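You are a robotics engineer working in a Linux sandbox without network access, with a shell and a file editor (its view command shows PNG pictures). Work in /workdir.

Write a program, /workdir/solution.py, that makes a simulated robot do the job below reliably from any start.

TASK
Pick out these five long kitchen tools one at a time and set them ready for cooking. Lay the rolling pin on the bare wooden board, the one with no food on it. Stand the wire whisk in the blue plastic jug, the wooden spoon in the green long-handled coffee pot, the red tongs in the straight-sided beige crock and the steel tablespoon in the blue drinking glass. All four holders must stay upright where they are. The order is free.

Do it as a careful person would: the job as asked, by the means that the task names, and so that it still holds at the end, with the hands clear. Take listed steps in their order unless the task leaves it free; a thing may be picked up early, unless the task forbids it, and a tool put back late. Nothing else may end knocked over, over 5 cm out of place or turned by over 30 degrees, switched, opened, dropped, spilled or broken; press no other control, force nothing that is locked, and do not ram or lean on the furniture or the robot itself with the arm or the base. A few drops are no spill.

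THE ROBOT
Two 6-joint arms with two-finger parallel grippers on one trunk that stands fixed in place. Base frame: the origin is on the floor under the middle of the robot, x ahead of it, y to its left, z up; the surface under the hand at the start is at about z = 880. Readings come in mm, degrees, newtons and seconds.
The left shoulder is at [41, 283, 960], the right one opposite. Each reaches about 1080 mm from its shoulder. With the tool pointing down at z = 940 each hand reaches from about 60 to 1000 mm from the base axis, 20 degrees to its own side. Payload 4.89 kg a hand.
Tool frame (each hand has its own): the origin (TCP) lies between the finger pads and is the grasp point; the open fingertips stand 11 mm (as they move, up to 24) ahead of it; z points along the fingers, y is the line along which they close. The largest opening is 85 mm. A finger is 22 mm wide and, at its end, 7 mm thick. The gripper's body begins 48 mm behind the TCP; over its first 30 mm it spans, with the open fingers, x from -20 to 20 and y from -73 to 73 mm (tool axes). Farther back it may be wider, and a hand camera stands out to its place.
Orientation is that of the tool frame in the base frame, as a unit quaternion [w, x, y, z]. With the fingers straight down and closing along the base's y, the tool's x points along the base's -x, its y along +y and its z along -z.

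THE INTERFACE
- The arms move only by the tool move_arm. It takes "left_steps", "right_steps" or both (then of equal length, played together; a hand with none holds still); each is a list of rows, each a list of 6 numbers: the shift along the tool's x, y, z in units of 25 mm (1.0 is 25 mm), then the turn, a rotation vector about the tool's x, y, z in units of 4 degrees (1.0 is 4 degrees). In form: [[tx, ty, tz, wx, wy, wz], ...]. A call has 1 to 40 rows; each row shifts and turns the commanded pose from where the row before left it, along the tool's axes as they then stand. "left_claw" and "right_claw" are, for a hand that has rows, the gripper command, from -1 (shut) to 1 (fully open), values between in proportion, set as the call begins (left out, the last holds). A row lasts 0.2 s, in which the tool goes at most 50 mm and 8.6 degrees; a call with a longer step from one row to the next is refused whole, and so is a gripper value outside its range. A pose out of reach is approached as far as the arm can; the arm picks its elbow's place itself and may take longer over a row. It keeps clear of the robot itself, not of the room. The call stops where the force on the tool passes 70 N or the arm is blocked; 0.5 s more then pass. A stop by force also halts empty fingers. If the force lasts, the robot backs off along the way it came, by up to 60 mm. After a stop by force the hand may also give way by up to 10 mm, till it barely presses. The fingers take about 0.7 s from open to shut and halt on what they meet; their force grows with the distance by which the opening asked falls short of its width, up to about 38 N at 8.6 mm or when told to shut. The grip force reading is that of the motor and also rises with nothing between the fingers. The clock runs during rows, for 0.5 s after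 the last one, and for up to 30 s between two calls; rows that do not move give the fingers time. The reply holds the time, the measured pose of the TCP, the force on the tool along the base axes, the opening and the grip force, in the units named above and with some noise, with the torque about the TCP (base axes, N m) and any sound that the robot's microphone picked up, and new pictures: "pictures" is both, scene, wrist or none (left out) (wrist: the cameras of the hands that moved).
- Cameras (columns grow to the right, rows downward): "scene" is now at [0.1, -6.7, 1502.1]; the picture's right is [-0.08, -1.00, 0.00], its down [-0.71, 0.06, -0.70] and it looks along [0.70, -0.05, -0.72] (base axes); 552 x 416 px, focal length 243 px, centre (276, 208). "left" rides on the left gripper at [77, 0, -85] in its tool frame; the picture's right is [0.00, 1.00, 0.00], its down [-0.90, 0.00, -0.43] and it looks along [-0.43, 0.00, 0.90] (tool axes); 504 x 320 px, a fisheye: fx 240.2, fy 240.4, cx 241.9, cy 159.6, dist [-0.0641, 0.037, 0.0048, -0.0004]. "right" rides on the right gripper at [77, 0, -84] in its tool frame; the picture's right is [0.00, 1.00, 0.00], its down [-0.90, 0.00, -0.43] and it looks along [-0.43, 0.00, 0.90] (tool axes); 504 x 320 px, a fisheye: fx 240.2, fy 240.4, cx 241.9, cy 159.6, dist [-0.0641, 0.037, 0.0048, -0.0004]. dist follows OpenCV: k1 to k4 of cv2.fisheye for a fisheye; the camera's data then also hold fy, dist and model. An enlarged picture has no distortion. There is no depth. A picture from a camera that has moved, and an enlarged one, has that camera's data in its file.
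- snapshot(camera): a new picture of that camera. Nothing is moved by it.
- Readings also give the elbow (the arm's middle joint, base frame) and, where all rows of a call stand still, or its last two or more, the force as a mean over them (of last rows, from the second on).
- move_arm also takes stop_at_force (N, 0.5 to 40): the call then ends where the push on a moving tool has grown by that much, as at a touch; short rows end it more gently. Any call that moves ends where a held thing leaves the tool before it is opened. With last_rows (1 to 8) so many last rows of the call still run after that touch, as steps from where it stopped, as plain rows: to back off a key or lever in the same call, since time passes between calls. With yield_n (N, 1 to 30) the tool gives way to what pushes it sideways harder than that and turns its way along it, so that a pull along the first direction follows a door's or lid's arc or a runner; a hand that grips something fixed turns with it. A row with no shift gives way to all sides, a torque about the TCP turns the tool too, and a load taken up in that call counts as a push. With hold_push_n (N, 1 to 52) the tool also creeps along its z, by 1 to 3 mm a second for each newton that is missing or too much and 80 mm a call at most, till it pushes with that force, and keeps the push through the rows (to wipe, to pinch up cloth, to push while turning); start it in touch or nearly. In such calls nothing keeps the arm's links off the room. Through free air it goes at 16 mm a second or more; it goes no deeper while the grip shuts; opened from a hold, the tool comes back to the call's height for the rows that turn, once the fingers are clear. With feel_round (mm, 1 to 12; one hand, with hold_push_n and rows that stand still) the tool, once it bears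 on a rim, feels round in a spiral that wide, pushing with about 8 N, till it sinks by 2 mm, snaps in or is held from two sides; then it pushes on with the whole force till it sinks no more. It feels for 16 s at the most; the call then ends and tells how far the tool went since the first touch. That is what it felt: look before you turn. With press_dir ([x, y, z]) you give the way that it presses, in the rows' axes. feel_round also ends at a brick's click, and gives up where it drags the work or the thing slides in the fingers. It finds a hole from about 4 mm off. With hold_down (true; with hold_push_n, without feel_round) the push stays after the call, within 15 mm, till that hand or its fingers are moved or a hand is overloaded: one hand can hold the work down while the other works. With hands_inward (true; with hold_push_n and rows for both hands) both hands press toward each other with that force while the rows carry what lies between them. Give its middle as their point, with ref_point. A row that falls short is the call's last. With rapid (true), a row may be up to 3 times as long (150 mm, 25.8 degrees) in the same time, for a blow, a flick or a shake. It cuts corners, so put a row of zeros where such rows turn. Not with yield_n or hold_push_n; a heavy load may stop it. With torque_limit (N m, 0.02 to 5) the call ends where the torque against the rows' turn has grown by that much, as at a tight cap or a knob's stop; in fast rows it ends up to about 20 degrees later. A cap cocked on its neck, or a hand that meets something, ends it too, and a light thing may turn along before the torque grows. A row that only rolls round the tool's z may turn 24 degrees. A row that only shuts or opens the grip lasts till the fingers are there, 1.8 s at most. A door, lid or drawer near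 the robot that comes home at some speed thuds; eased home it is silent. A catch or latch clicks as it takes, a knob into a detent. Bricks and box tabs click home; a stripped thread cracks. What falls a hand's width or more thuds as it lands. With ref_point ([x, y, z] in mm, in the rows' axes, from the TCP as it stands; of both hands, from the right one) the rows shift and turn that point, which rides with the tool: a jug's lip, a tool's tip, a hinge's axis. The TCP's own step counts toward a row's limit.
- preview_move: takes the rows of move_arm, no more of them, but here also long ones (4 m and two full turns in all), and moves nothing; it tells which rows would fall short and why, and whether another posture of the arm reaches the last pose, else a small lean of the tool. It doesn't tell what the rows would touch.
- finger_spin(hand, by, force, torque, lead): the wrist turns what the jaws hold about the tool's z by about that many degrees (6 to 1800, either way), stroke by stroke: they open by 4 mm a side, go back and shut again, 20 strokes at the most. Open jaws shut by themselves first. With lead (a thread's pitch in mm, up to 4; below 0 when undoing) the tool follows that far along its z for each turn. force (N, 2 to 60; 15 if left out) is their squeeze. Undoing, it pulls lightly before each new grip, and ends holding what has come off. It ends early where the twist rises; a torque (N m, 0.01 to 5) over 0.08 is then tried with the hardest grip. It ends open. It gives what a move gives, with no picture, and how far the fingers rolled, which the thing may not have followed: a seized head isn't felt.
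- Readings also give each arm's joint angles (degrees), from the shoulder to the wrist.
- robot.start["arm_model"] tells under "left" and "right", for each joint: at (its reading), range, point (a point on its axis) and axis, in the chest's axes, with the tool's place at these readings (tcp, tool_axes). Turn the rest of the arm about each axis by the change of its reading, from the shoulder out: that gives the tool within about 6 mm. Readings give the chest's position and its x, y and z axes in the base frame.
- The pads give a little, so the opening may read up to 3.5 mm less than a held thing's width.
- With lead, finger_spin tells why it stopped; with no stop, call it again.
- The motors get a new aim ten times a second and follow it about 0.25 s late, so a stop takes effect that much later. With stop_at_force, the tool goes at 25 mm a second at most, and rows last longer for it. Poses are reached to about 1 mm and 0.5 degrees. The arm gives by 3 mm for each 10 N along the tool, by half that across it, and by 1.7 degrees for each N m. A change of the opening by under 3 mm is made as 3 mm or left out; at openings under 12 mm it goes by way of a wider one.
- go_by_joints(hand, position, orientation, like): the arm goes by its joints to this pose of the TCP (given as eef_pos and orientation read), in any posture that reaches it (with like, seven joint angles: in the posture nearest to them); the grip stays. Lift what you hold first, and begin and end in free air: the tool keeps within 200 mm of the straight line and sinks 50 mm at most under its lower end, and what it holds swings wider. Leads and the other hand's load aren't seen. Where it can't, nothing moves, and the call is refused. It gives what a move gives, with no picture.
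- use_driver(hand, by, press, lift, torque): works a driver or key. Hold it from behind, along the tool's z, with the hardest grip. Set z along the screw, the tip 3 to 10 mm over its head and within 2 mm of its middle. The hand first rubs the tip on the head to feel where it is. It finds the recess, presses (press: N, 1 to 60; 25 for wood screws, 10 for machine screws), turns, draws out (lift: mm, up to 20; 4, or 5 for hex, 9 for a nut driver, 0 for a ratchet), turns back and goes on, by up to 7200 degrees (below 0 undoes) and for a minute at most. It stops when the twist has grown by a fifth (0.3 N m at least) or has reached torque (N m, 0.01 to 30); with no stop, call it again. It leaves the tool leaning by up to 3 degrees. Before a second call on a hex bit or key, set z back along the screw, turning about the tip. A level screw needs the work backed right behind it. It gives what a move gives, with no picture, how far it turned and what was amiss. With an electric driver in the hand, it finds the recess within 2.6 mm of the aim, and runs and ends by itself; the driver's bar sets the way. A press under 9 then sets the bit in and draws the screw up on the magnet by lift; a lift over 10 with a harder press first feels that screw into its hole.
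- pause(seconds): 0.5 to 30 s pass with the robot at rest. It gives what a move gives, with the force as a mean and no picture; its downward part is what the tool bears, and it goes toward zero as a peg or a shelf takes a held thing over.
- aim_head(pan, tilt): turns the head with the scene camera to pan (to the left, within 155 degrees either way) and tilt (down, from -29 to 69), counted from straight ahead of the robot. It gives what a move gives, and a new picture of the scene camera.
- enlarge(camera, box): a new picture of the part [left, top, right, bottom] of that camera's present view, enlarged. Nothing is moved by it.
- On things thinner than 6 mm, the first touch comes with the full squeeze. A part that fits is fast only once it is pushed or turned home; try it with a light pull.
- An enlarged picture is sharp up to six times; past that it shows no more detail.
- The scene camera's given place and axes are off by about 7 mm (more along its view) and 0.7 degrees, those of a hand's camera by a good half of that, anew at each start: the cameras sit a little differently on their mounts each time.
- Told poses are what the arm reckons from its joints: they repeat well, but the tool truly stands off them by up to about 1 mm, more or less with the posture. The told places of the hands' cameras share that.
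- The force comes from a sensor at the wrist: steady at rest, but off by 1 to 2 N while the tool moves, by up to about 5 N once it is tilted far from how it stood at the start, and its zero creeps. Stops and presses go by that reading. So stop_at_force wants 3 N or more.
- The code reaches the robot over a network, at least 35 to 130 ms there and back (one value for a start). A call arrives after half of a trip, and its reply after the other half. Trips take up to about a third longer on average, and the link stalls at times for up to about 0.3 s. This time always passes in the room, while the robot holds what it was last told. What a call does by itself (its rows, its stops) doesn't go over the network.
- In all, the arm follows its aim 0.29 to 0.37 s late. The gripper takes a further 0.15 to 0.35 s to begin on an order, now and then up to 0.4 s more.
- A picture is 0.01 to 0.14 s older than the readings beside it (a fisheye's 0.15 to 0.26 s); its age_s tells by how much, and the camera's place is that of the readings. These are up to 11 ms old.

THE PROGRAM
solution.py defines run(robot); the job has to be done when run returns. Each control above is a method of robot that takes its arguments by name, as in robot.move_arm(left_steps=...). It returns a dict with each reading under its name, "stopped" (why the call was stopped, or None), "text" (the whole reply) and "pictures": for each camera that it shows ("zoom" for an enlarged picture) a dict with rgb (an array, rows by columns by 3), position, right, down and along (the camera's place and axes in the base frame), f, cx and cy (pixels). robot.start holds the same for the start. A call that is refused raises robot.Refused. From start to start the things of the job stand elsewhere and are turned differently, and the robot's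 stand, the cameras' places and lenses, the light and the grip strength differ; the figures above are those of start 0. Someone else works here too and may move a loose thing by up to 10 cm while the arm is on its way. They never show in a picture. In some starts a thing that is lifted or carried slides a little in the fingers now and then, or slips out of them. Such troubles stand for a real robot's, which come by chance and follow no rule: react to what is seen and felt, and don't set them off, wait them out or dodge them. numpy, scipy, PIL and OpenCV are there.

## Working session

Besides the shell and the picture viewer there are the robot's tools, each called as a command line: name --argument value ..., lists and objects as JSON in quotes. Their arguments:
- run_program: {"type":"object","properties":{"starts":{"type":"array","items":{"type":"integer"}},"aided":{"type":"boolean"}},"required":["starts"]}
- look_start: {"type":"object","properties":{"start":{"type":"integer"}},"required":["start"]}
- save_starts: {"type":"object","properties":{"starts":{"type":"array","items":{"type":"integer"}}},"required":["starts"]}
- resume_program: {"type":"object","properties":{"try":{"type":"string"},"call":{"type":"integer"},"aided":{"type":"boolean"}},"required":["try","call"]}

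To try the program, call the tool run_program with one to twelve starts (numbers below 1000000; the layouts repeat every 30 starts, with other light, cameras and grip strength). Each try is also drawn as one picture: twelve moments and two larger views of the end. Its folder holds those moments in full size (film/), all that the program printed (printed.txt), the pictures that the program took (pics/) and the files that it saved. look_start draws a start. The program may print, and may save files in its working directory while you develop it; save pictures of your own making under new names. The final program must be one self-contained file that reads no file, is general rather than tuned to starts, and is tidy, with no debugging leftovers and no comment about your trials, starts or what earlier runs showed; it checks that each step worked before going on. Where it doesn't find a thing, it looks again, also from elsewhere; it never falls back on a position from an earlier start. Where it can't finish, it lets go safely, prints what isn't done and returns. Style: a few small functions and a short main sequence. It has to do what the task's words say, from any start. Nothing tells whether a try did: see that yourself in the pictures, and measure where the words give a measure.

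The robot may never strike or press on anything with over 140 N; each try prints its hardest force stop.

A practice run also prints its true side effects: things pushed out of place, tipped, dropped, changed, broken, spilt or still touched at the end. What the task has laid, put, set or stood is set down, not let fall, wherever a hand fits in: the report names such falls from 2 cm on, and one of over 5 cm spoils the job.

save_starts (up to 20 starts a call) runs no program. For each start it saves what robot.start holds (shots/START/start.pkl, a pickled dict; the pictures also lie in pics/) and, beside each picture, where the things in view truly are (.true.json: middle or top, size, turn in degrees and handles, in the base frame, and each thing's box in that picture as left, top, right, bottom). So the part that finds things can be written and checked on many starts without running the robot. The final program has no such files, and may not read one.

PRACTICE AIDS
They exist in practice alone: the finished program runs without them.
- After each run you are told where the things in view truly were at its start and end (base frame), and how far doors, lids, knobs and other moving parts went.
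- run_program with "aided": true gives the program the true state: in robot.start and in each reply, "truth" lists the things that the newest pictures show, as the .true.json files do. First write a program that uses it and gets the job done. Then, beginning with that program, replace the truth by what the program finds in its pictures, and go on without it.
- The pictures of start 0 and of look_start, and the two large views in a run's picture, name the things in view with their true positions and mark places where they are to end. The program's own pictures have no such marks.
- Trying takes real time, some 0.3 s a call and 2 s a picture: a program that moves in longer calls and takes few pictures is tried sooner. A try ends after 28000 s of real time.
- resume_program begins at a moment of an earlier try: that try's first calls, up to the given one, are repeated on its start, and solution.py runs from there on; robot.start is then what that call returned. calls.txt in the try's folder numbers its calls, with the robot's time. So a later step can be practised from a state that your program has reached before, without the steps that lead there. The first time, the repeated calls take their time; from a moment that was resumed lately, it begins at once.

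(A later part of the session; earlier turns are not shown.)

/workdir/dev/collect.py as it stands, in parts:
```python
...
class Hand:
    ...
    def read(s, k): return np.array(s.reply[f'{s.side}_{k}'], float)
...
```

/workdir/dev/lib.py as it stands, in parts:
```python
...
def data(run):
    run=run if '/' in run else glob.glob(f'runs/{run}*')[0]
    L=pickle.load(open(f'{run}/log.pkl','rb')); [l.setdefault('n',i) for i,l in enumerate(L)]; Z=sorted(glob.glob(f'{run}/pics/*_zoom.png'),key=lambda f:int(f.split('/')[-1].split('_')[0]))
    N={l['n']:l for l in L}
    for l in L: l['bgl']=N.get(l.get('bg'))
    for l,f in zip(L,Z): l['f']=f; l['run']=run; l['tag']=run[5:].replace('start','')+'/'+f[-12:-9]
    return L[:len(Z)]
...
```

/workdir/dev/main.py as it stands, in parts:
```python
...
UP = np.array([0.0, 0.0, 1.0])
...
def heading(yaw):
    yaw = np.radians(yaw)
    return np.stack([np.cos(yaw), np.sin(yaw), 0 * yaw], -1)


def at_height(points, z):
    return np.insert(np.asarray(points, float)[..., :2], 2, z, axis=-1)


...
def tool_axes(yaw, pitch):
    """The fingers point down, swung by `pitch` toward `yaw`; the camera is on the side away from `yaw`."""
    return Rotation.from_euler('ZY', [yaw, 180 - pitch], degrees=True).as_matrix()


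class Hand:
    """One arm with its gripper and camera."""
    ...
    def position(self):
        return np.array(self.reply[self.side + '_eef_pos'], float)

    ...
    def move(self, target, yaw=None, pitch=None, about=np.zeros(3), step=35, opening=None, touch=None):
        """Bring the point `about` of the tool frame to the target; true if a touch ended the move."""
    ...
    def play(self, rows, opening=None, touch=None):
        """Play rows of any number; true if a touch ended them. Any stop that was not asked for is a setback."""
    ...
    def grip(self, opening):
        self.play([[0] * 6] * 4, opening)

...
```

run_program --starts '[25029,26021]' --aided true

```text
start 25029: the program ran to its end; ended at 85 s after 53 calls; force stops 0; side effects: none; picture: runs/027_start25029/film.png
truly, at the start (base frame, mm): rolling pin middle [615.0, 20.0, 915.0], turned 180.0 degrees; bread board middle [529.0, -538.0, 886.0], turned 89.0 degrees; tablespoon middle [584.0, -225.0, 883.0], turned 90.0 degrees; tumbler top [962.0, 33.0, 890.0], turned 162.0 degrees; tongs middle [654.0, -66.0, 905.0], turned 177.0 degrees; laban crock top [800.0, -230.0, 886.0], turned 90.0 degrees; whisk middle [650.0, 95.0, 911.0], turned 180.0 degrees; jug top [690.0, 320.0, 884.0], turned 90.0 degrees; wooden spoon middle [650.0, -49.0, 892.0], turned -179.0 degrees; rakweh top [515.0, 445.0, 884.0], turned 100.0 degrees; measuring jug middle [690.0, 345.0, 945.0], turned 90.0 degrees; round baking tray middle [650.0, 20.0, 894.0], turned 90.0 degrees; coffee pot middle [503.0, 512.0, 955.0], turned 100.0 degrees; dough ball middle [820.0, 275.0, 909.0], turned 90.0 degrees; yoghurt crock middle [800.0, -230.0, 933.0], turned 90.0 degrees; dough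 ball middle [820.0, 350.0, 909.0], turned 90.0 degrees
truly, at the end (base frame, mm): rolling pin middle [615.0, 20.0, 915.0], turned 180.0 degrees; bread board middle [529.0, -538.0, 886.0], turned 89.0 degrees; tablespoon middle [987.0, 41.0, 977.0], turned 110.0 degrees; tumbler top [962.0, 33.0, 890.0], turned 162.0 degrees; tongs middle [654.0, -66.0, 904.0], turned 177.0 degrees; laban crock top [800.0, -230.0, 886.0], turned 90.0 degrees; whisk middle [650.0, 95.0, 911.0], turned 180.0 degrees; wooden spoon middle [650.0, -49.0, 892.0], turned -179.0 degrees; coffee mill crank middle [1120.0, 29.0, 1057.0], turned to 0.0 degrees (shut 0.0, open 360.0); drinking glass middle [961.0, 33.0, 933.0], turned 162.0 degrees; nutcracker crank middle [1100.0, -207.0, 1068.0], turned to 0.0 degrees (shut 0.0, open 1080.0); coffee bean beaker middle [920.0, 149.0, 923.0], turned -90.0 degrees; walnut middle [950.0, -118.0, 900.0], turned 90.0 degrees; measuring jug middle [690.0, 345.0, 945.0], turned 90.0 degrees; nutcracker ram middle [1100.0, -170.0, 984.0], slid to 0.0 (shut 0.0, open 31.0); walnut middle [950.0, -170.0, 900.0], turned 110.0 degrees
truly, parts that move: coffee mill crank turns from 0 (shut) to 360 (open) degrees: 0 at the start, 0 to 0 on the way, 0 at the end; nutcracker crank turns from 0 (shut) to 1080 (open) degrees: 0 at the start, 0 to 0 on the way, 0 at the end; nutcracker ram slides from 0 (shut) to 31 (open) mm: 0 at the start, 0 to 0 on the way, 0 at the end; dough press lever turns from 0 (shut) to 85 (open) degrees: -0 at the start, -0 to -0 on the way, -0 at the end
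22 41.9 w 10.8 hand [ 641.8 -224.1  906.7] [ -0.2 -24.4] centre in hand [43.3 -0.1 44.5] dist 62.1 90.0 0 [880.0, 887.0] [584.0, -224.0, 884.0]
23 44.2 w 10.8 hand [ 641.8 -224.   942.8] [ -0.2 -24.2] centre in hand [42.9 -0.2 45.4] dist 62.5 90.0 0 [916.0, 923.0] [584.0, -224.0, 919.0]
24 46.5 w 10.8 hand [ 641.  -223.3 1095.1] [ -0.2 -24.4] centre in hand [42.4 -0.9 44.6] dist 61.5 90.0 0 [1068.0, 1075.0] [584.0, -224.0, 1072.0]
25 49.0 w 10.8 hand [ 591.  -223.  1159.9] [19.5 -0.1] centre in hand [42.7 -0.6 44.9] dist 62.0 110.0 24 [1075.0, 1155.0] [551.0, -238.0, 1115.0]
26 54.2 w 10.8 hand [ 885.8    4.7 1236.6] [19.  55.1] centre in hand [42.5 -1.1 45. ] dist 61.9 109.0 80 [1088.0, 1263.0] [898.0, 8.0, 1176.0]
30 60.3 w 10.8 hand [ 886.     4.3 1234.6] [19.  55.1] centre in hand [42.5 -0.6 45. ] dist 61.9 109.0 80 [1086.0, 1261.0] [898.0, 8.0, 1174.0]
31 62.2 w 10.8 hand [ 959.1   32.3 1234.6] [19.  55.2] centre in hand [42.6 -0.2 44.8] dist 61.9 109.0 80 [1086.0, 1261.0] [971.0, 36.0, 1174.0]
32 64.1 w 10.8 hand [ 979.2   38.6 1178.8] [19.  55.2] centre in hand [42.9 -0.4 44.8] dist 62.0 109.0 80 [1031.0, 1206.0] [991.0, 42.0, 1118.0]
34 66.6 w 10.8 hand [ 972.4   35.5 1164.4] [18.9 55. ] centre in hand [41.8 -0.1 45.6] dist 61.9 109.0 80 [1016.0, 1191.0] [985.0, 40.0, 1104.0]
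35 72.1 w 10.8 hand [ 973.    36.5 1063.3] [19.  54.8] centre in hand [42.1 -0.5 45. ] dist 61.6 109.0 79 [915.0, 1090.0] [985.0, 40.0, 1003.0]
36 76.7 w 10.8 hand [ 973.4   35.9 1038.1] [19.  54.8] centre in hand [42.8  0.2 45.3] dist 62.3 109.0 79 [890.0, 1065.0] [985.0, 40.0, 977.0]

start 26021: the program ran to its end; ended at 86 s after 53 calls; force stops 0; side effects: none; picture: runs/027_start26021/film.png
truly, at the start (base frame, mm): rolling pin middle [615.0, -30.0, 915.0], turned -180.0 degrees; bread board middle [581.0, -484.0, 886.0], turned -83.0 degrees; tablespoon middle [584.0, -275.0, 883.0], turned 90.0 degrees; tumbler top [949.0, -51.0, 890.0], turned 52.0 degrees; tongs middle [654.0, -116.0, 905.0], turned 177.0 degrees; laban crock top [800.0, -280.0, 886.0], turned 90.0 degrees; whisk middle [650.0, 45.0, 911.0], turned -180.0 degrees; jug top [690.0, 270.0, 884.0], turned 90.0 degrees; wooden spoon middle [650.0, -99.0, 892.0], turned -179.0 degrees; rakweh top [540.0, 270.0, 884.0], turned 90.0 degrees; coffee pot middle [540.0, 339.0, 955.0], turned 90.0 degrees; measuring jug middle [690.0, 295.0, 945.0], turned 90.0 degrees; round baking tray middle [650.0, -30.0, 894.0], turned 90.0 degrees; orange half middle [773.0, -425.0, 915.0], turned 90.0 degrees; yoghurt crock middle [800.0, -280.0, 933.0], turned 90.0 degrees; dough ball middle [820.0, 225.0, 909.0], turned 90.0 degrees
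truly, at the end (base frame, mm): rolling pin middle [615.0, -30.0, 915.0], turned -180.0 degrees; bread board middle [581.0, -484.0, 886.0], turned -83.0 degrees; tablespoon middle [975.0, -45.0, 977.0], turned 104.0 degrees; tumbler top [949.0, -51.0, 890.0], turned 52.0 degrees; tongs middle [654.0, -116.0, 904.0], turned 177.0 degrees; laban crock top [800.0, -280.0, 886.0], turned 90.0 degrees; whisk middle [650.0, 45.0, 911.0], turned -180.0 degrees; wooden spoon middle [650.0, -99.0, 892.0], turned -179.0 degrees; coffee mill crank middle [1120.0, -21.0, 1057.0], turned to 0.0 degrees (shut 0.0, open 360.0); drinking glass middle [950.0, -50.0, 933.0], turned 52.0 degrees; nutcracker crank middle [1100.0, -257.0, 1068.0], turned to 0.0 degrees (shut 0.0, open 1080.0); walnut middle [950.0, -168.0, 900.0], turned 90.0 degrees; measuring jug middle [690.0, 295.0, 945.0], turned 90.0 degrees; coffee bean beaker middle [920.0, 99.0, 923.0], turned -90.0 degrees; nutcracker ram middle [1100.0, -220.0, 984.0], slid to 0.0 (shut 0.0, open 31.0); walnut middle [950.0, -220.0, 900.0], turned 110.0 degrees
truly, parts that move: coffee mill crank turns from 0 (shut) to 360 (open) degrees: 0 at the start, 0 to 0 on the way, 0 at the end; nutcracker crank turns from 0 (shut) to 1080 (open) degrees: 0 at the start, 0 to 0 on the way, 0 at the end; nutcracker ram slides from 0 (shut) to 31 (open) mm: 0 at the start, 0 to 0 on the way, 0 at the end
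22 43.2 w 10.6 hand [ 646.1 -274.2  907. ] [  0.2 -26. ] centre in hand [45.7  0.3 47.9] dist 66.2 90.0 0 [880.0, 887.0] [584.0, -274.0, 884.0]
23 45.5 w 10.6 hand [ 646.2 -274.3  942.2] [  0.2 -25.9] centre in hand [45.8  0.4 48. ] dist 66.4 90.0 0 [915.0, 922.0] [584.0, -274.0, 919.0]
24 47.8 w 10.6 hand [ 646.  -274.3 1094.9] [  0.3 -25.9] centre in hand [45.8 -0.2 47.7] dist 66.1 90.0 0 [1068.0, 1075.0] [584.0, -275.0, 1072.0]
25 50.2 w 10.6 hand [ 595.9 -274.5 1165.7] [14.4  0.3] centre in hand [45.3  0.6 48.5] dist 66.4 104.0 26 [1075.0, 1160.0] [552.0, -285.0, 1117.0]
26 55.2 w 10.6 hand [ 869.2  -72.3 1233.7] [14.3 52.7] centre in hand [44.6  0.4 48.2] dist 65.7 104.0 79 [1082.0, 1256.0] [880.0, -69.0, 1169.0]
30 61.6 w 10.6 hand [ 870.3  -72.7 1235.8] [14.3 52.7] centre in hand [44.8 -0.1 48.1] dist 65.7 104.0 79 [1084.0, 1258.0] [881.0, -70.0, 1171.0]
31 63.6 w 10.6 hand [ 965.8  -48.1 1235.7] [14.7 53.1] centre in hand [44.9 -0.6 48. ] dist 65.7 104.0 79 [1084.0, 1258.0] [977.0, -46.0, 1171.0]
32 65.5 w 10.6 hand [ 966.4  -48.4 1180.5] [14.7 53.1] centre in hand [44.9  0.8 47.6] dist 65.5 104.0 79 [1028.0, 1203.0] [977.0, -45.0, 1116.0]
34 67.9 w 10.6 hand [ 963.2  -51.9 1164.9] [14.7 53.1] centre in hand [45.2  0.2 47.9] dist 65.9 104.0 79 [1013.0, 1187.0] [974.0, -49.0, 1100.0]
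35 73.5 w 10.6 hand [ 963.4  -49.6 1064.7] [14.1 53.2] centre in hand [44.6  0.4 48.5] dist 65.8 104.0 79 [912.0, 1087.0] [975.0, -46.0, 1000.0]
36 78.0 w 10.6 hand [ 963.4  -49.4 1041.9] [14.2 53. ] centre in hand [44.7 -0.4 48.5] dist 66.0 104.0 79 [890.0, 1064.0] [975.0, -47.0, 977.0]
```

```bash
cd /workdir; cat > solution.py <<'EOF'
import numpy as np
from scipy.spatial.transform import Rotation
def run(robot):
    r = robot.start; b = robot.snapshot(camera='right')
    R = Rotation.from_quat(np.roll(r['right_orientation'], -1)).as_matrix(); p = np.array(r['right_eef_pos'])
    print({k: r[k] for k in ('time', 'right_eef_pos', 'right_grip_width', 'right_grip_force', 'stopped')}, 'pitch', np.degrees(np.arccos(-R[2, 2])))
    for t in b['truth']:
        if t['name'] == 'tablespoon': print(t, ((t['centre'] - p) @ R).round(1))
EOF
```

```text
(no output)
```

resume_program --try "025_start25029" --call 25 --aided true

```text
start 25029: the program ran to its end; ended at 49 s after 1 calls; force stops 0; side effects: bench spoon is still touched; picture: runs/028_start25029/film.png
truly, at the start (base frame, mm): rolling pin middle [615.0, 20.0, 915.0], turned 180.0 degrees; bread board middle [529.0, -538.0, 886.0], turned 89.0 degrees; tablespoon middle [584.0, -225.0, 883.0], turned 90.0 degrees; tumbler top [962.0, 33.0, 890.0], turned 162.0 degrees; tongs middle [654.0, -66.0, 905.0], turned 177.0 degrees; laban crock top [800.0, -230.0, 886.0], turned 90.0 degrees; whisk middle [650.0, 95.0, 911.0], turned 180.0 degrees; jug top [690.0, 320.0, 884.0], turned 90.0 degrees; wooden spoon middle [650.0, -49.0, 892.0], turned -179.0 degrees; rakweh top [515.0, 445.0, 884.0], turned 100.0 degrees; measuring jug middle [690.0, 345.0, 945.0], turned 90.0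 degrees; round baking tray middle [650.0, 20.0, 894.0], turned 90.0 degrees; coffee pot middle [503.0, 512.0, 955.0], turned 100.0 degrees; dough ball middle [820.0, 275.0, 909.0], turned 90.0 degrees; yoghurt crock middle [800.0, -230.0, 933.0], turned 90.0 degrees; dough ball middle [820.0, 350.0, 909.0], turned 90.0 degrees
truly, at the end (base frame, mm): rolling pin middle [615.0, 20.0, 915.0], turned 180.0 degrees; bread board middle [529.0, -538.0, 886.0], turned 89.0 degrees; tablespoon middle [564.0, -233.0, 1097.0], turned 109.0 degrees; tumbler top [962.0, 33.0, 890.0], turned 162.0 degrees; tongs middle [654.0, -66.0, 904.0], turned 177.0 degrees; laban crock top [800.0, -230.0, 886.0], turned 90.0 degrees; whisk middle [650.0, 95.0, 911.0], turned 180.0 degrees; jug top [690.0, 320.0, 884.0], turned 90.0 degrees; wooden spoon middle [650.0, -49.0, 892.0], turned -179.0 degrees; rakweh top [515.0, 445.0, 884.0], turned 100.0 degrees; yoghurt crock middle [800.0, -230.0, 933.0], turned 90.0 degrees; orange half middle [773.0, -375.0, 915.0], turned 90.0 degrees; round baking tray middle [650.0, 20.0, 894.0], turned 90.0 degrees; lemon half middle [773.0, -470.0, 911.0], turned 90.0 degrees; orange half middle [867.0, -375.0, 915.0], turned 90.0 degrees; fruit board middle [820.0, -470.0, 888.0], turned -90.0 degrees
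{'time': 48.7, 'right_eef_pos': [592.9, -222.9, 1160.9], 'right_grip_width': 10.4, 'right_grip_force': 26.5, 'stopped': None} pitch 0.32399347860562405
{'name': 'tablespoon', 'centre': [564.0, -233.0, 1097.0], 'size': [39.0, 176.0, 7.0], 'yaw': 109.0, 'tilt': 45, 'foot_top_z': [1032.0, 1162.0]} [30.8  0.  63.8]
```

resume_program --try "025_start25029" --call 30 --aided true

```text
start 25029: the program ran to its end; ended at 60 s after 1 calls; force stops 0; side effects: bench spoon is still touched; picture: runs/029_start25029/film.png
truly, at the start (base frame, mm): rolling pin middle [615.0, 20.0, 915.0], turned 180.0 degrees; bread board middle [529.0, -538.0, 886.0], turned 89.0 degrees; tablespoon middle [584.0, -225.0, 883.0], turned 90.0 degrees; tumbler top [962.0, 33.0, 890.0], turned 162.0 degrees; tongs middle [654.0, -66.0, 905.0], turned 177.0 degrees; laban crock top [800.0, -230.0, 886.0], turned 90.0 degrees; whisk middle [650.0, 95.0, 911.0], turned 180.0 degrees; jug top [690.0, 320.0, 884.0], turned 90.0 degrees; wooden spoon middle [650.0, -49.0, 892.0], turned -179.0 degrees; rakweh top [515.0, 445.0, 884.0], turned 100.0 degrees; measuring jug middle [690.0, 345.0, 945.0], turned 90.0 degrees; round baking tray middle [650.0, 20.0, 894.0], turned 90.0 degrees; coffee pot middle [503.0, 512.0, 955.0], turned 100.0 degrees; dough ball middle [820.0, 275.0, 909.0], turned 90.0 degrees; yoghurt crock middle [800.0, -230.0, 933.0], turned 90.0 degrees; dough ball middle [820.0, 350.0, 909.0], turned 90.0 degrees
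truly, at the end (base frame, mm): rolling pin middle [615.0, 20.0, 915.0], turned 180.0 degrees; bread board middle [529.0, -538.0, 886.0], turned 89.0 degrees; tablespoon middle [907.0, 15.0, 1172.0], turned 110.0 degrees; tumbler top [962.0, 33.0, 890.0], turned 162.0 degrees; tongs middle [654.0, -66.0, 904.0], turned 177.0 degrees; laban crock top [800.0, -230.0, 886.0], turned 90.0 degrees; whisk middle [650.0, 95.0, 911.0], turned 180.0 degrees; wooden spoon middle [650.0, -49.0, 892.0], turned -179.0 degrees; rakweh top [515.0, 445.0, 884.0], turned 100.0 degrees; coffee mill crank middle [1120.0, 29.0, 1057.0], turned to 0.0 degrees (shut 0.0, open 360.0); drinking glass middle [961.0, 33.0, 933.0], turned 162.0 degrees; nutcracker crank middle [1100.0, -207.0, 1068.0], turned to 0.0 degrees (shut 0.0, open 1080.0); coffee bean beaker middle [920.0, 149.0, 923.0], turned -90.0 degrees; walnut middle [950.0, -118.0, 900.0], turned 90.0 degrees; measuring jug middle [690.0, 345.0, 945.0], turned 90.0 degrees; nutcracker ram middle [1100.0, -170.0, 984.0], slid to 0.0 (shut 0.0, open 31.0)
truly, parts that move: coffee mill crank turns from 0 (shut) to 360 (open) degrees: 0 at the start, 0 to 0 on the way, 0 at the end; nutcracker crank turns from 0 (shut) to 1080 (open) degrees: 0 at the start, 0 to 0 on the way, 0 at the end; nutcracker ram slides from 0 (shut) to 31 (open) mm: 0 at the start, 0 to 0 on the way, 0 at the end
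{'time': 59.7, 'right_eef_pos': [881.6, 7.0, 1234.6], 'right_grip_width': 10.4, 'right_grip_force': 26.5, 'stopped': None} pitch 55.10194009439271
{'name': 'tablespoon', 'centre': [907.0, 15.0, 1172.0], 'size': [39.0, 176.0, 7.0], 'yaw': 110.0, 'tilt': 92, 'foot_top_z': [1084.0, 1260.0]} [36.1 -0.8 57.6]
```

resume_program --try "025_start25029" --call 22 --aided true

```text
start 25029: the program ran to its end; ended at 42 s after 1 calls; force stops 0; side effects: bench spoon is still touched; picture: runs/030_start25029/film.png
truly, at the start (base frame, mm): rolling pin middle [615.0, 20.0, 915.0], turned 180.0 degrees; bread board middle [529.0, -538.0, 886.0], turned 89.0 degrees; tablespoon middle [584.0, -225.0, 883.0], turned 90.0 degrees; tumbler top [962.0, 33.0, 890.0], turned 162.0 degrees; tongs middle [654.0, -66.0, 905.0], turned 177.0 degrees; laban crock top [800.0, -230.0, 886.0], turned 90.0 degrees; whisk middle [650.0, 95.0, 911.0], turned 180.0 degrees; jug top [690.0, 320.0, 884.0], turned 90.0 degrees; wooden spoon middle [650.0, -49.0, 892.0], turned -179.0 degrees; rakweh top [515.0, 445.0, 884.0], turned 100.0 degrees; measuring jug middle [690.0, 345.0, 945.0], turned 90.0 degrees; round baking tray middle [650.0, 20.0, 894.0], turned 90.0 degrees; coffee pot middle [503.0, 512.0, 955.0], turned 100.0 degrees; dough ball middle [820.0, 275.0, 909.0], turned 90.0 degrees; yoghurt crock middle [800.0, -230.0, 933.0], turned 90.0 degrees; dough ball middle [820.0, 350.0, 909.0], turned 90.0 degrees
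truly, at the end (base frame, mm): rolling pin middle [615.0, 20.0, 915.0], turned 180.0 degrees; bread board middle [529.0, -538.0, 886.0], turned 89.0 degrees; tablespoon middle [584.0, -224.0, 883.0], turned 90.0 degrees; tumbler top [962.0, 33.0, 890.0], turned 162.0 degrees; tongs middle [654.0, -66.0, 905.0], turned 177.0 degrees; laban crock top [800.0, -230.0, 886.0], turned 90.0 degrees; whisk middle [650.0, 95.0, 911.0], turned 180.0 degrees; wooden spoon middle [650.0, -49.0, 892.0], turned -179.0 degrees; yoghurt crock middle [800.0, -230.0, 933.0], turned 90.0 degrees; orange half middle [773.0, -375.0, 915.0], turned 90.0 degrees; round baking tray middle [650.0, 20.0, 894.0], turned 90.0 degrees; orange half middle [867.0, -375.0, 915.0], turned 90.0 degrees; lemon half middle [773.0, -470.0, 911.0], turned 90.0 degrees; fruit board middle [820.0, -470.0, 888.0], turned -90.0 degrees; walnut middle [950.0, -170.0, 900.0], turned 110.0 degrees; walnut tray middle [950.0, -170.0, 888.0], turned -90.0 degrees
{'time': 41.9, 'right_eef_pos': [642.1, -223.8, 907.6], 'right_grip_width': 10.8, 'right_grip_force': 26.5, 'stopped': None} pitch 23.541204264651075
{'name': 'tablespoon', 'centre': [584.0, -224.0, 884.0], 'size': [39.0, 176.0, 7.0], 'yaw': 90.0, 'tilt': 0, 'foot_top_z': [880.0, 887.0]} [43.8  0.  44.8]
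```

resume_program --try "025_start25029" --call 23 --aided true

```text
start 25029: the program ran to its end; ended at 44 s after 1 calls; force stops 0; side effects: bench spoon is still touched; picture: runs/031_start25029/film.png
truly, at the start (base frame, mm): rolling pin middle [615.0, 20.0, 915.0], turned 180.0 degrees; bread board middle [529.0, -538.0, 886.0], turned 89.0 degrees; tablespoon middle [584.0, -225.0, 883.0], turned 90.0 degrees; tumbler top [962.0, 33.0, 890.0], turned 162.0 degrees; tongs middle [654.0, -66.0, 905.0], turned 177.0 degrees; laban crock top [800.0, -230.0, 886.0], turned 90.0 degrees; whisk middle [650.0, 95.0, 911.0], turned 180.0 degrees; jug top [690.0, 320.0, 884.0], turned 90.0 degrees; wooden spoon middle [650.0, -49.0, 892.0], turned -179.0 degrees; rakweh top [515.0, 445.0, 884.0], turned 100.0 degrees; measuring jug middle [690.0, 345.0, 945.0], turned 90.0 degrees; round baking tray middle [650.0, 20.0, 894.0], turned 90.0 degrees; coffee pot middle [503.0, 512.0, 955.0], turned 100.0 degrees; dough ball middle [820.0, 275.0, 909.0], turned 90.0 degrees; yoghurt crock middle [800.0, -230.0, 933.0], turned 90.0 degrees; dough ball middle [820.0, 350.0, 909.0], turned 90.0 degrees
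truly, at the end (base frame, mm): rolling pin middle [615.0, 20.0, 915.0], turned 180.0 degrees; bread board middle [529.0, -538.0, 886.0], turned 89.0 degrees; tablespoon middle [585.0, -224.0, 909.0], turned 90.0 degrees; tumbler top [962.0, 33.0, 890.0], turned 162.0 degrees; tongs middle [654.0, -66.0, 904.0], turned 177.0 degrees; laban crock top [800.0, -230.0, 886.0], turned 90.0 degrees; whisk middle [650.0, 95.0, 911.0], turned 180.0 degrees; wooden spoon middle [650.0, -49.0, 892.0], turned -179.0 degrees; rakweh top [515.0, 445.0, 884.0], turned 100.0 degrees; yoghurt crock middle [800.0, -230.0, 933.0], turned 90.0 degrees; orange half middle [773.0, -375.0, 915.0], turned 90.0 degrees; round baking tray middle [650.0, 20.0, 894.0], turned 90.0 degrees; orange half middle [867.0, -375.0, 915.0], turned 90.0 degrees; lemon half middle [773.0, -470.0, 911.0], turned 90.0 degrees; fruit board middle [820.0, -470.0, 888.0], turned -90.0 degrees; walnut middle [950.0, -222.0, 900.0], turned 130.0 degrees
{'time': 44.1, 'right_eef_pos': [642.0, -223.8, 942.1], 'right_grip_width': 10.4, 'right_grip_force': 26.5, 'stopped': None} pitch 23.541204264651075
{'name': 'tablespoon', 'centre': [585.0, -224.0, 909.0], 'size': [39.0, 176.0, 7.0], 'yaw': 90.0, 'tilt': 8, 'foot_top_z': [893.0, 926.0]} [39.  -0.  53.1]
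```

```bash
cd /workdir; for f in runs/01[5-9]*/dev.txt; do grep -h -A12 "hover.*tablespoon" $f | grep -E "grip (right|left) 0|held" | head -2 | cut -c8-120 | tr '\n' '|'; echo; done | head -60
```

```text
#18 grip right 0 10.80 [ 693.5 -176.   906.7] [  0.1 -26. ]|#24 held 24 tablespoon 0.07 foot change [-5.3 -0.  11. ] true mark (along, off, side) [101.4   1.   -0.3]|
#20 grip right 0 10.80 [ 515.6 -243.9  906.5] [-155.1  -32.2]|#30 held 30 tablespoon 0.69 foot change [-6.6  0.   5.8] true mark (along, off, side) [97.4 -0.3  1.3]|
#20 grip right 0 10.70 [ 487.8 -287.2  906.8] [ 74.8 -32.1]|#30 held 30 tablespoon 0.73 foot change [-8.  -0.   0.7] true mark (along, off, side) [93.  -0.9 -1. ]|
#20 grip right 0 10.80 [ 639.2 -241.5  907.8] [ -0.4 -31.9]|#30 held 30 tablespoon 0.61 foot change [ 4.1 -0.   1. ] true mark (along, off, side) [102.1   2.2   2.2]|
#20 grip right 0 10.80 [ 547.1 -227.5  907.3] [179.8 -32.3]|#30 held 30 tablespoon 0.66 foot change [ -2.2  -0.  -14.3] true mark (along, off, side) [91.  -0.7 -5.3]|
#20 grip right 0 10.80 [ 644.8 -176.7  907.5] [ -0.  -26.1]|#31 held 31 tablespoon 0.68 foot change [ 0.3 -0.   0.3] true mark (along, off, side) [98.8  5.4  2.7]|
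#20 grip right 0 10.90 [ 499.8 -339.8  906.8] [-110.6  -32.1]|#31 held 31 tablespoon 0.74 foot change [-11.1  -0.    5.6] true mark (along, off, side) [96.3  2.7 -1. ]|
#20 grip right 0 10.40 [ 734.3 -325.5  907.6] [-80.5 -32.5]|#31 held 31 tablespoon 0.69 foot change [ 4.  -0.  -6.6] true mark (along, off, side) [98.8 -4.5 -1.4]|
#20 grip right 0 10.50 [ 681.7 -166.9  907. ] [  7.3 -30.1]|#31 held 31 tablespoon 0.65 foot change [-3.1  0.  -0.5] true mark (along, off, side) [97.7  4.6  1.4]|
#20 grip right 0 10.80 [ 455.2 -258.7  906.7] [176.9 -32. ]|#31 held 31 tablespoon 0.64 foot change [-14.9   0.   14.3] true mark (along, off, side) [99.1  2.7 -0.3]|
#20 grip right 0 10.80 [ 594.6 -275.1  907.1] [  0.6 -25.7]|#31 held 31 tablespoon 0.64 foot change [1.1 0.  0.3] true mark (along, off, side) [1.001e+02 2.800e+00 1.000e-01|
#20 grip right 0 10.80 [ 591.5 -253.7  907.2] [  6.1 -31.6]|#31 held 31 tablespoon 0.71 foot change [ 0.4 -0.  -3.1] true mark (along, off, side) [96.3  3.2 -1. ]|
#22 grip right 0 10.40 [ 489.6 -222.6  907.3] [175.6 -31.9]|#33 held 33 tablespoon 0.66 foot change [ 0.6 -0.  -1.6] true mark (along, off, side) [99.   2.2  1.3]|
#20 grip right 0 10.80 [ 492.1 -288.3  907. ] [-169.6  -31.8]|#31 held 31 tablespoon 0.72 foot change [-5.1 -0.   7.9] true mark (along, off, side) [99.9  6.1 -0.6]|
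#20 grip right 0 10.50 [ 522.4 -277.7  906.5] [150.7 -31.9]|#31 held 31 tablespoon 0.67 foot change [ 3.4 -0.  -6.5] true mark (along, off, side) [99.2 -2.4 -1.8]|
#20 grip right 0 10.90 [ 624.3 -255.2  907. ] [ 22.6 -32.3]|#31 held 31 tablespoon 0.68 foot change [ 1.4 -0.  -2.6] true mark (along, off, side) [97.8  2.3  1.2]|
#20 grip right 0 10.90 [ 645.5 -275.5  907. ] [  0.5 -32.4]|#31 held 31 tablespoon 0.67 foot change [2.1 0.  0.7] true mark (along, off, side) [100.3   3.7  -0.5]|
#22 grip right 0 10.40 [ 478.2 -299.1  907. ] [-154.7  -32. ]|#33 held 33 tablespoon 0.64 foot change [-6.8  0.1 -8.7] true mark (along, off, side) [95.7 -1.9  1.7]|
#20 grip right 0 10.80 [ 518.3 -277.9  906.5] [150.8 -31.7]|#31 held 31 tablespoon 0.74 foot change [-0.1 -0.  -0.8] true mark (along, off, side) [97.2  3.6 -0.6]|
#20 grip right 0 10.80 [ 694.  -175.1  906.6] [  0.2 -24. ]|#31 held 31 tablespoon 0.57 foot change [-0.8 -0.  -5.3] true mark (along, off, side) [95.6 -1.  -0.1]|
#20 grip right 0 10.40 [ 592.7 -224.4  907.5] [ -0.4 -25.9]|#31 held 31 tablespoon 0.68 foot change [-0.4 -0.  -5.3] true mark (along, off, side) [98.3  1.  -0.5]|
#20 grip right 0 10.80 [ 735.7 -327.9  907.2] [-81.1 -32. ]|#31 held 31 tablespoon 0.70 foot change [ 0.1  0.  -0.6] true mark (along, off, side) [96.8  2.6  1.2]|
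#20 grip right 0 10.80 [ 590.7 -255.   906.9] [  6.1 -32. ]|#31 held 31 tablespoon 0.68 foot change [ 3.2  0.  -6.3] true mark (along, off, side) [97.8 -1.4  0.3]|
#22 grip right 0 10.80 [ 640.4 -240.8  906.6] [ -0.2 -32.2]|#33 held 33 tablespoon 0.57 foot change [-0.5 -0.   2.7] true mark (along, off, side) [99.8  4.9  0.7]|
#22 grip right 0 10.40 [ 494.3 -289.4  906.8] [-170.2  -31.8]|#33 held 33 tablespoon 0.72 foot change [ 1.5  0.  -2.8] true mark (along, off, side) [98.8  2.1  0.5]|
#22 grip right 0 10.80 [ 593.9 -225.   907.2] [ -0.2 -25.9]|#33 held 33 tablespoon 0.63 foot change [ 1.8  0.  -5.8] true mark (along, off, side) [98.1 -1.6 -0.3]|
#22 grip right 0 10.90 [ 643.4 -224.2  907. ] [  0.5 -25.9]|#33 held 33 tablespoon 0.62 foot change [ 5.8  0.  -5.3] true mark (along, off, side) [102.4  -0.4  -1.2]|
#22 grip right 0 10.80 [ 643.4 -275.5  906.9] [  0.7 -23.7]|#33 held 33 tablespoon 0.66 foot change [-6.6 -0.   7.3] true mark (along, off, side) [97.2  3.   0.3]|
#22 grip right 0 10.80 [ 693.9 -174.4  907.5] [  0.3 -25.7]|#33 held 33 tablespoon 0.70 foot change [ 0.1 -0.  -3.5] true mark (along, off, side) [97.2  1.  -1.4]|
#22 grip right 0 10.90 [ 694.4 -223.6  907.1] [ -0.1 -25.5]|#33 held 33 tablespoon 0.62 foot change [-2.   0.  -7.9] true mark (along, off, side) [93.6  0.2 -0.1]|
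#22 grip right 0 10.80 [ 644.5 -225.1  907. ] [ -0.4 -26. ]|#33 held 33 tablespoon 0.63 foot change [ 2.6 -0.  -3.4] true mark (along, off, side) [100.    1.2   0. ]|
#22 grip right 0 10.40 [ 682.7 -165.8  906.8] [  7.4 -30.1]|#33 held 33 tablespoon 0.42 foot change [-5.5  0.  -6.3] true mark (along, off, side) [96.7 -1.9 -0.3]|
#22 grip right 0 10.80 [ 642.5 -225.2  907.3] [ -0.  -24.2]|#33 held 33 tablespoon 0.68 foot change [-1.   0.  -4.5] true mark (along, off, side) [98.3 -0.1  1.5]|
#22 grip right 0 10.90 [ 596.9 -274.8  907.5] [  0.1 -28.2]|#33 held 33 tablespoon 0.69 foot change [ 0.8  0.  -1.3] true mark (along, off, side) [96.   3.2  0.6]|
#22 grip right 0 10.90 [ 694.1 -225.4  906.8] [ -0.1 -25.5]|#33 held 33 tablespoon 0.70 foot change [ 2.6 -0.  -6.1] true mark (along, off, side) [97.9 -0.5  0.5]|
```

```bash
cd /workdir; cat > dev/exp.py <<'EOF'

def run(robot):
    a, b = robot.snapshot(camera='left'), robot.snapshot(camera='right')
    class P:
        Refused = robot.Refused; start = {**robot.start, **b, 'pictures': {**a['pictures'], **b['pictures']}}
        move_arm = staticmethod(robot.move_arm); enlarge = staticmethod(robot.enlarge)
    h = Hand(P, 'right', -1)
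    def spoon():
        for t in robot.snapshot(camera='right')['truth']:
            if t['name'] == 'tablespoon': return t
    def where(along):
        t = spoon(); yaw = t['yaw'] - 90
        return at_height(t['centre'], 884) + (3 + along - 91) * heading(yaw), yaw
    # height of the handle
    p, yaw = where(152); h.move(p + 60 * UP, yaw, 0, opening=0)
    for along, side in ((152, 25), (172, 0), (152, 0), (120, 0), (80, 0)):
        p, yaw = where(along); p = p - side * heading(yaw + 90)
        h.move(p + 34 * UP, yaw, 0); h.move(p + 10 * UP, step=1, touch=3); h.grip(0)
        print('touch', along, side, h.position, h.reply['right_ft_force']); h.move(p + 40 * UP)
    for along, pitch, lift in ((152, -24, 0), (152, -24, -1), (152, -24, 1.5), (152, -24, 2.5), (152, -32, 0), (152, -32, 1.5), (152, -32, 2.5), (152, -24, 3.5)):
        p, yaw = where(along); p = p - 15 * tool_axes(yaw, pitch)[:, 2]
        h.move(p + 40 * UP, yaw, pitch, opening=30); h.move(p + 20 * UP, step=5); h.move(p - 14 * UP, step=2, touch=4); z0 = h.position[2]
        h.move(h.position + lift * UP); z1 = h.position[2]; h.grip(0); q = h.position; out = [along, pitch, lift, 'z', z0, z1, q[2], 'w', h.width, 'F', h.reply['right_ft_force']]
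        try:
            h.move(q + 45 * UP, step=8); t = spoon(); out += ['sag', t['tilt'], h.width]
            up = UP @ h.rotation / 25
            for amp in (15, 30, 45):
                h.play([[*(amp * up), 0, 0, 0], [*(-amp * up), 0, 0, 0]] * 3 + [[0] * 6] * 2); t = spoon(); out += [amp, ':', t['tilt'], h.width]
            h.move(q, step=3, touch=4)
        except Setback as e: out += [str(e)[:60]]
        print(*out); h.grip(30); h.move(h.position + 50 * UP)
EOF
cat dev/main.py dev/exp.py > solution.py; python3 -c "import solution"
```

```text
(no output)
```

resume_program --try "025_start25029" --call 17 --aided true

```text
start 25029: the program ran to its end; ended at 279 s after 159 calls; force stops 0; side effects: none; picture: runs/032_start25029/film.png
truly, at the start (base frame, mm): rolling pin middle [615.0, 20.0, 915.0], turned 180.0 degrees; bread board middle [529.0, -538.0, 886.0], turned 89.0 degrees; tablespoon middle [584.0, -225.0, 883.0], turned 90.0 degrees; tumbler top [962.0, 33.0, 890.0], turned 162.0 degrees; tongs middle [654.0, -66.0, 905.0], turned 177.0 degrees; laban crock top [800.0, -230.0, 886.0], turned 90.0 degrees; whisk middle [650.0, 95.0, 911.0], turned 180.0 degrees; jug top [690.0, 320.0, 884.0], turned 90.0 degrees; wooden spoon middle [650.0, -49.0, 892.0], turned -179.0 degrees; rakweh top [515.0, 445.0, 884.0], turned 100.0 degrees; measuring jug middle [690.0, 345.0, 945.0], turned 90.0 degrees; round baking tray middle [650.0, 20.0, 894.0], turned 90.0 degrees; coffee pot middle [503.0, 512.0, 955.0], turned 100.0 degrees; dough ball middle [820.0, 275.0, 909.0], turned 90.0 degrees; yoghurt crock middle [800.0, -230.0, 933.0], turned 90.0 degrees; dough ball middle [820.0, 350.0, 909.0], turned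 90.0 degrees
truly, at the end (base frame, mm): rolling pin middle [615.0, 20.0, 915.0], turned 180.0 degrees; bread board middle [529.0, -538.0, 886.0], turned 89.0 degrees; tablespoon middle [596.0, -221.0, 883.0], turned 94.0 degrees; tumbler top [962.0, 33.0, 890.0], turned 162.0 degrees; tongs middle [654.0, -66.0, 904.0], turned 177.0 degrees; laban crock top [808.0, -229.0, 886.0], turned 91.0 degrees; whisk middle [650.0, 95.0, 911.0], turned 180.0 degrees; wooden spoon middle [650.0, -49.0, 892.0], turned -179.0 degrees; rakweh top [515.0, 445.0, 884.0], turned 100.0 degrees; yoghurt crock middle [808.0, -229.0, 933.0], turned 91.0 degrees; orange half middle [773.0, -375.0, 915.0], turned 90.0 degrees; round baking tray middle [650.0, 20.0, 894.0], turned 90.0 degrees; orange half middle [867.0, -375.0, 915.0], turned 90.0 degrees; lemon half middle [773.0, -470.0, 911.0], turned 90.0 degrees; walnut middle [950.0, -222.0, 900.0], turned 130.0 degrees; walnut middle [950.0, -170.0, 900.0], turned 110.0 degrees
touch 152 25 [ 648.8 -250.4  903.9] [0.0, 0.1, 0.3]
touch 172 0 [ 668.1 -224.3  907.2] [0.3, -0.1, 0.4]
touch 152 0 [ 648.7 -225.8  907.3] [0.4, -0.5, 1.0]
touch 120 0 [ 616.2 -225.4  907.2] [0.0, -0.7, 0.6]
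touch 80 0 [ 575.6 -225.9  907.4] [-0.1, -0.4, 0.5]
152 -24 0 z 906.2 906.2 906.5 w 11.2 F [-0.6, -0.4, 1.3] sag 1 11.2 15 : 1 11.2 30 : 1 11.2 45 : 3 11.2
152 -24 -1 z 905.9 906.0 906.6 w 11.2 F [-0.8, -1.7, 2.5] sag 0 11.2 15 : 0 11.2 30 : 0 11.2 45 : 0 11.2
152 -24 1.5 z 906.7 908.6 908.6 w 10.8 F [-0.3, -0.3, -0.4] sag 16 10.8 stopped in row 8 (right hand): the held thing left the tool;
152 -24 2.5 z 916.8 918.7 918.8 w 0.0 F [-0.5, -1.2, -0.5] sag 0 0.0 15 : 0 0.0 30 : 0 0.0 45 : 0 0.0
152 -32 0 z 930.9 931.3 931.5 w 0.0 F [-4.1, -0.6, 4.4] sag 0 0.0 15 : 0 0.0 30 : 0 0.0 45 : 0 0.0
152 -32 1.5 z 930.5 932.2 932.2 w 0.0 F [0.7, -1.3, 4.0] sag 0 0.0 15 : 0 0.0 30 : 0 0.0 45 : 0 0.0
152 -32 2.5 z 930.0 932.2 932.8 w 0.0 F [-0.6, -1.0, 0.9] sag 0 0.0 15 : 0 0.0 30 : 0 0.0 45 : 0 0.0
152 -24 3.5 z 913.9 917.6 917.5 w 0.0 F [-0.6, -0.7, -0.7] sag 0 0.0 15 : 0 0.0 30 : 0 0.0 45 : 0 0.0
```

```bash
cd /workdir
python3 - <<'EOF'
s=open('/workdir/dev/exp.py').read()
i=s.index("    # height of the handle"); j=s.index("    for along, pitch, lift")
s=s[:i]+s[j:]
s=s.replace("((152, -24, 0), (152, -24, -1), (152, -24, 1.5), (152, -24, 2.5), (152, -32, 0), (152, -32, 1.5), (152, -32, 2.5), (152, -24, 3.5))","((152, -32, -1), (152, -32, -2), (152, -32, 0), (152, -32, -1), (152, -16, -1), (152, -24, -1), (152, -32, -.5), (152, -32, .7), (152, -32, 1.5))")
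open('/workdir/dev/exp.py','w').write(s)
EOF
cat dev/main.py dev/exp.py > solution.py; python3 -c "import solution"
```

```text
(no output)
```

resume_program --try "025_start20010" --call 17 --aided true

```text
start 20010: the program ran to its end; ended at 269 s after 155 calls; force stops 0; side effects: none; picture: runs/033_start20010/film.png
truly, at the start (base frame, mm): rolling pin middle [615.0, 70.0, 915.0], turned 180.0 degrees; bread board middle [547.0, -506.0, 886.0], turned -76.0 degrees; tablespoon middle [567.0, -279.0, 883.0], turned 113.0 degrees; tumbler top [964.0, 49.0, 890.0], turned 100.0 degrees; tongs middle [654.0, -16.0, 905.0], turned 177.0 degrees; whisk middle [650.0, 145.0, 911.0], turned 180.0 degrees; jug top [690.0, 370.0, 884.0], turned 90.0 degrees; wooden spoon middle [650.0, 1.0, 892.0], turned -179.0 degrees; rakweh top [514.0, 540.0, 884.0], turned -80.0 degrees; measuring jug middle [690.0, 395.0, 945.0], turned 90.0 degrees; round baking tray middle [650.0, 70.0, 894.0], turned 90.0 degrees; coffee pot middle [525.0, 472.0, 955.0], turned -80.0 degrees; dough ball middle [820.0, 325.0, 909.0], turned 90.0 degrees
truly, at the end (base frame, mm): rolling pin middle [615.0, 70.0, 915.0], turned 180.0 degrees; bread board middle [547.0, -506.0, 886.0], turned -76.0 degrees; tablespoon middle [571.0, -278.0, 883.0], turned 113.0 degrees; tumbler top [964.0, 49.0, 890.0], turned 100.0 degrees; tongs middle [654.0, -16.0, 905.0], turned 177.0 degrees; laban crock top [800.0, -180.0, 886.0], turned 90.0 degrees; whisk middle [650.0, 145.0, 911.0], turned 180.0 degrees; wooden spoon middle [650.0, 1.0, 892.0], turned -179.0 degrees; rakweh top [514.0, 540.0, 884.0], turned -80.0 degrees; orange half middle [773.0,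 -325.0, 915.0], turned 90.0 degrees; yoghurt crock middle [800.0, -180.0, 933.0], turned 90.0 degrees; lemon half middle [773.0, -420.0, 911.0], turned 90.0 degrees; orange half middle [867.0, -325.0, 915.0], turned 90.0 degrees; fruit board middle [820.0, -420.0, 888.0], turned -90.0 degrees; lemon half middle [867.0, -420.0, 911.0], turned 90.0 degrees; pomegranate half middle [773.0, -515.0, 916.0], turned 90.0 degrees
152 -32 -1 z 905.9 906.1 906.7 w 11.2 F [1.1, -0.5, 6.2] sag 0 11.2 15 : 0 11.2 30 : 0 11.2 45 : 0 11.2
152 -32 -2 z 906.1 906.1 906.6 w 11.2 F [0.6, 1.7, 9.2] sag 0 11.2 15 : 0 11.2 30 : 0 11.2 45 : 0 11.2
152 -32 0 z 905.9 905.9 906.5 w 11.2 F [1.1, 0.8, 4.2] sag 0 11.2 15 : 0 11.2 30 : 0 11.2 45 : 0 11.2
152 -32 -1 z 906.1 906.1 906.7 w 11.2 F [-0.2, 3.1, 8.4] sag 0 11.2 15 : 0 11.2 30 : 0 11.2 45 : 0 11.2
152 -16 -1 z 905.9 905.9 906.5 w 11.2 F [-1.4, 0.5, 6.8] sag 0 11.2 15 : 0 11.2 30 : 0 11.2 45 : 0 11.2
152 -24 -1 z 906.3 906.3 906.8 w 11.2 F [0.6, -0.7, 6.1] sag 0 11.2 15 : 0 11.2 30 : 0 11.2 45 : 0 11.2
152 -32 -0.5 z 906.1 906.1 906.5 w 11.2 F [-0.4, 2.0, 5.5] sag 0 11.2 15 : 0 11.2 30 : 0 11.2 45 : 0 11.2
152 -32 0.7 z 906.2 906.3 907.2 w 11.2 F [0.4, 0.7, 2.8] sag 0 11.2 15 : 0 11.2 30 : 5 11.2 45 : 5 11.2
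152 -32 1.5 z 906.0 907.0 906.9 w 11.2 F [0.7, 0.8, 2.0] sag 0 11.2 15 : 0 11.2 30 : 0 11.2 45 : 0 11.2
```

```bash
cd /workdir; export OMP_NUM_THREADS=1; cat dev/lib.py | head -30; python3 - <<'EOF'
import sys; sys.path.insert(0,'/workdir/dev')
from lib import *
for name in ('tablespoon','tongs','whisk','wooden spoon'):
    out=[]
    for run in sorted(glob.glob('runs/01[5-9]*')):
        if not os.path.exists(run+'/log.pkl'): continue
        try: L=data(run)
        except Exception as e: continue
        a=[f for l in L if l['kind']=='aim' and l['name']==name for f in l['fits'] if f['fn']=='fit_held']
        if not a: continue
        f=a[-1]; ax=f['q'][1]; ax0=f['args'][2]
        out.append(round(float(np.degrees(np.arctan2(-ax[2],-ax[0])-np.arctan2(-ax0[2],-ax0[0])))))
    print(name,sorted(out))
EOF
grep -h -E "grip (right|left) 0 " runs/01[7-9]*/dev.txt | awk '{print $6}' | sort -n | uniq -c | tr '\n' ' '
```

```text
import sys,os,glob,pickle,time,numpy as np,cv2
sys.path.insert(0,'/workdir/dev'); os.chdir('/workdir')
import main; from main import *
from pics import load; from mont import montage
from types import SimpleNamespace as NS
cv2.setNumThreads(1)
_w=open('dev/wrap.py').read(); TN = {'bare board': 'bread board', 'blue jug': 'jug', 'green pot': 'rakweh', 'beige crock': 'laban crock', 'blue glass': 'tumbler'}
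exec(_w[_w.index('def true_pose'):_w.index('def patch')])
THING={t.name:t for t in (TABLESPOON,TONGS,PIN,WHISK,WOODEN_SPOON,BOARD,JUG,POT,CROCK,GLASS)}
def data(run):
    run=run if '/' in run else glob.glob(f'runs/{run}*')[0]
    L=pickle.load(open(f'{run}/log.pkl','rb')); [l.setdefault('n',i) for i,l in enumerate(L)]; Z=sorted(glob.glob(f'{run}/pics/*_zoom.png'),key=lambda f:int(f.split('/')[-1].split('_')[0]))
    N={l['n']:l for l in L}
    for l in L: l['bgl']=N.get(l.get('bg'))
    for l,f in zip(L,Z): l['f']=f; l['run']=run; l['tag']=run[5:].replace('start','')+'/'+f[-12:-9]
    return L[:len(Z)]
def view(l,mask=True):
    p=load(l['f'])
    if mask:
        L=load(l['run']+f"/pics/000_{l['side']}")
        v, u = np.indices(p['rgb'].shape[:2]); x, y = (u - p['cx']) / p['f'], (v - p['cy']) / p['f']; q = np.hypot(x, y) + 1e-9; th = np.arctan(q)
        k = th * (1 + sum(d * th ** (2 * i + 2) for i, d in enumerate(L['dist']))) / q
        U, V = L['cx'] + L['f'] * k * x, L['cy'] + L['f'] * k * y
        p['rgb'] = p['rgb'] * ((U >= 0) & (U < 504) & (V >= 0) & (V < 320))[..., None]
    v=View(p,l['R']@l['cal'],l.get('bgl') and view(l['bgl'])); v.raw=p['rgb']; return v
_bf=main.best_fit; LAST={}
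def bf(view,shape,frames,*a,**k):
    s,q=_bf(view,shape,frames,*a,**k); LAST.update(shape=shape,frame=None if q is None else frames(q[None])); return s,q
main.best_fit=bf
def hand_of(l,side): p,R,w=l['hands'][side]; return NS(position=p,rotation=R,width=w)
tablespoon [-6, -4, -4, -4, -4, -4, -3, -3, -3, -3, -3, -3, -3, -3, -3, -3, -3, -3, -3, -3, -2, -2, -2, -2, -2, -1, -1, -1, 0, 1, 1, 1, 1, 5]
tongs [-9, -8, -7, -6, -6, -6, -5, -5, -5, -5, -5, -5, -4, -4, -4, -4, -4, -4, -4, -4, -3, -3, -3, -3, -3, -3, -3, -3, -2, -2, -2, -1, 0, 0]
whisk [-6, -6, -5, -5, -5, -5, -5, -5, -5, -4, -4, -4, -4, -3, -3, -3, -3, -3, -3, -3, -3, -3, -3, -2, -2, -2, -2, -2, -1, -1, 0, 0, 0, 0]
wooden spoon [0, 0, 0, 0, 0, 0, 0, 0, 0, 0, 0, 0, 0, 1, 1, 1, 1, 1, 1, 1, 1, 1, 1, 1, 1, 2, 2, 3, 4, 4, 4, 4, 5, 6]
     14 0.00       2 3.80       2 3.90      17 4.00       9 4.10       1 4.80       6 10.40       2 10.50      34 10.80      20 10.90       2 19.80       4 19.90      17 20.00       6 20.10       1 20.20       1 20.40       1 20.50      22 54.70      36 54.80       6 54.90       1 55.20       1 55.70 
```

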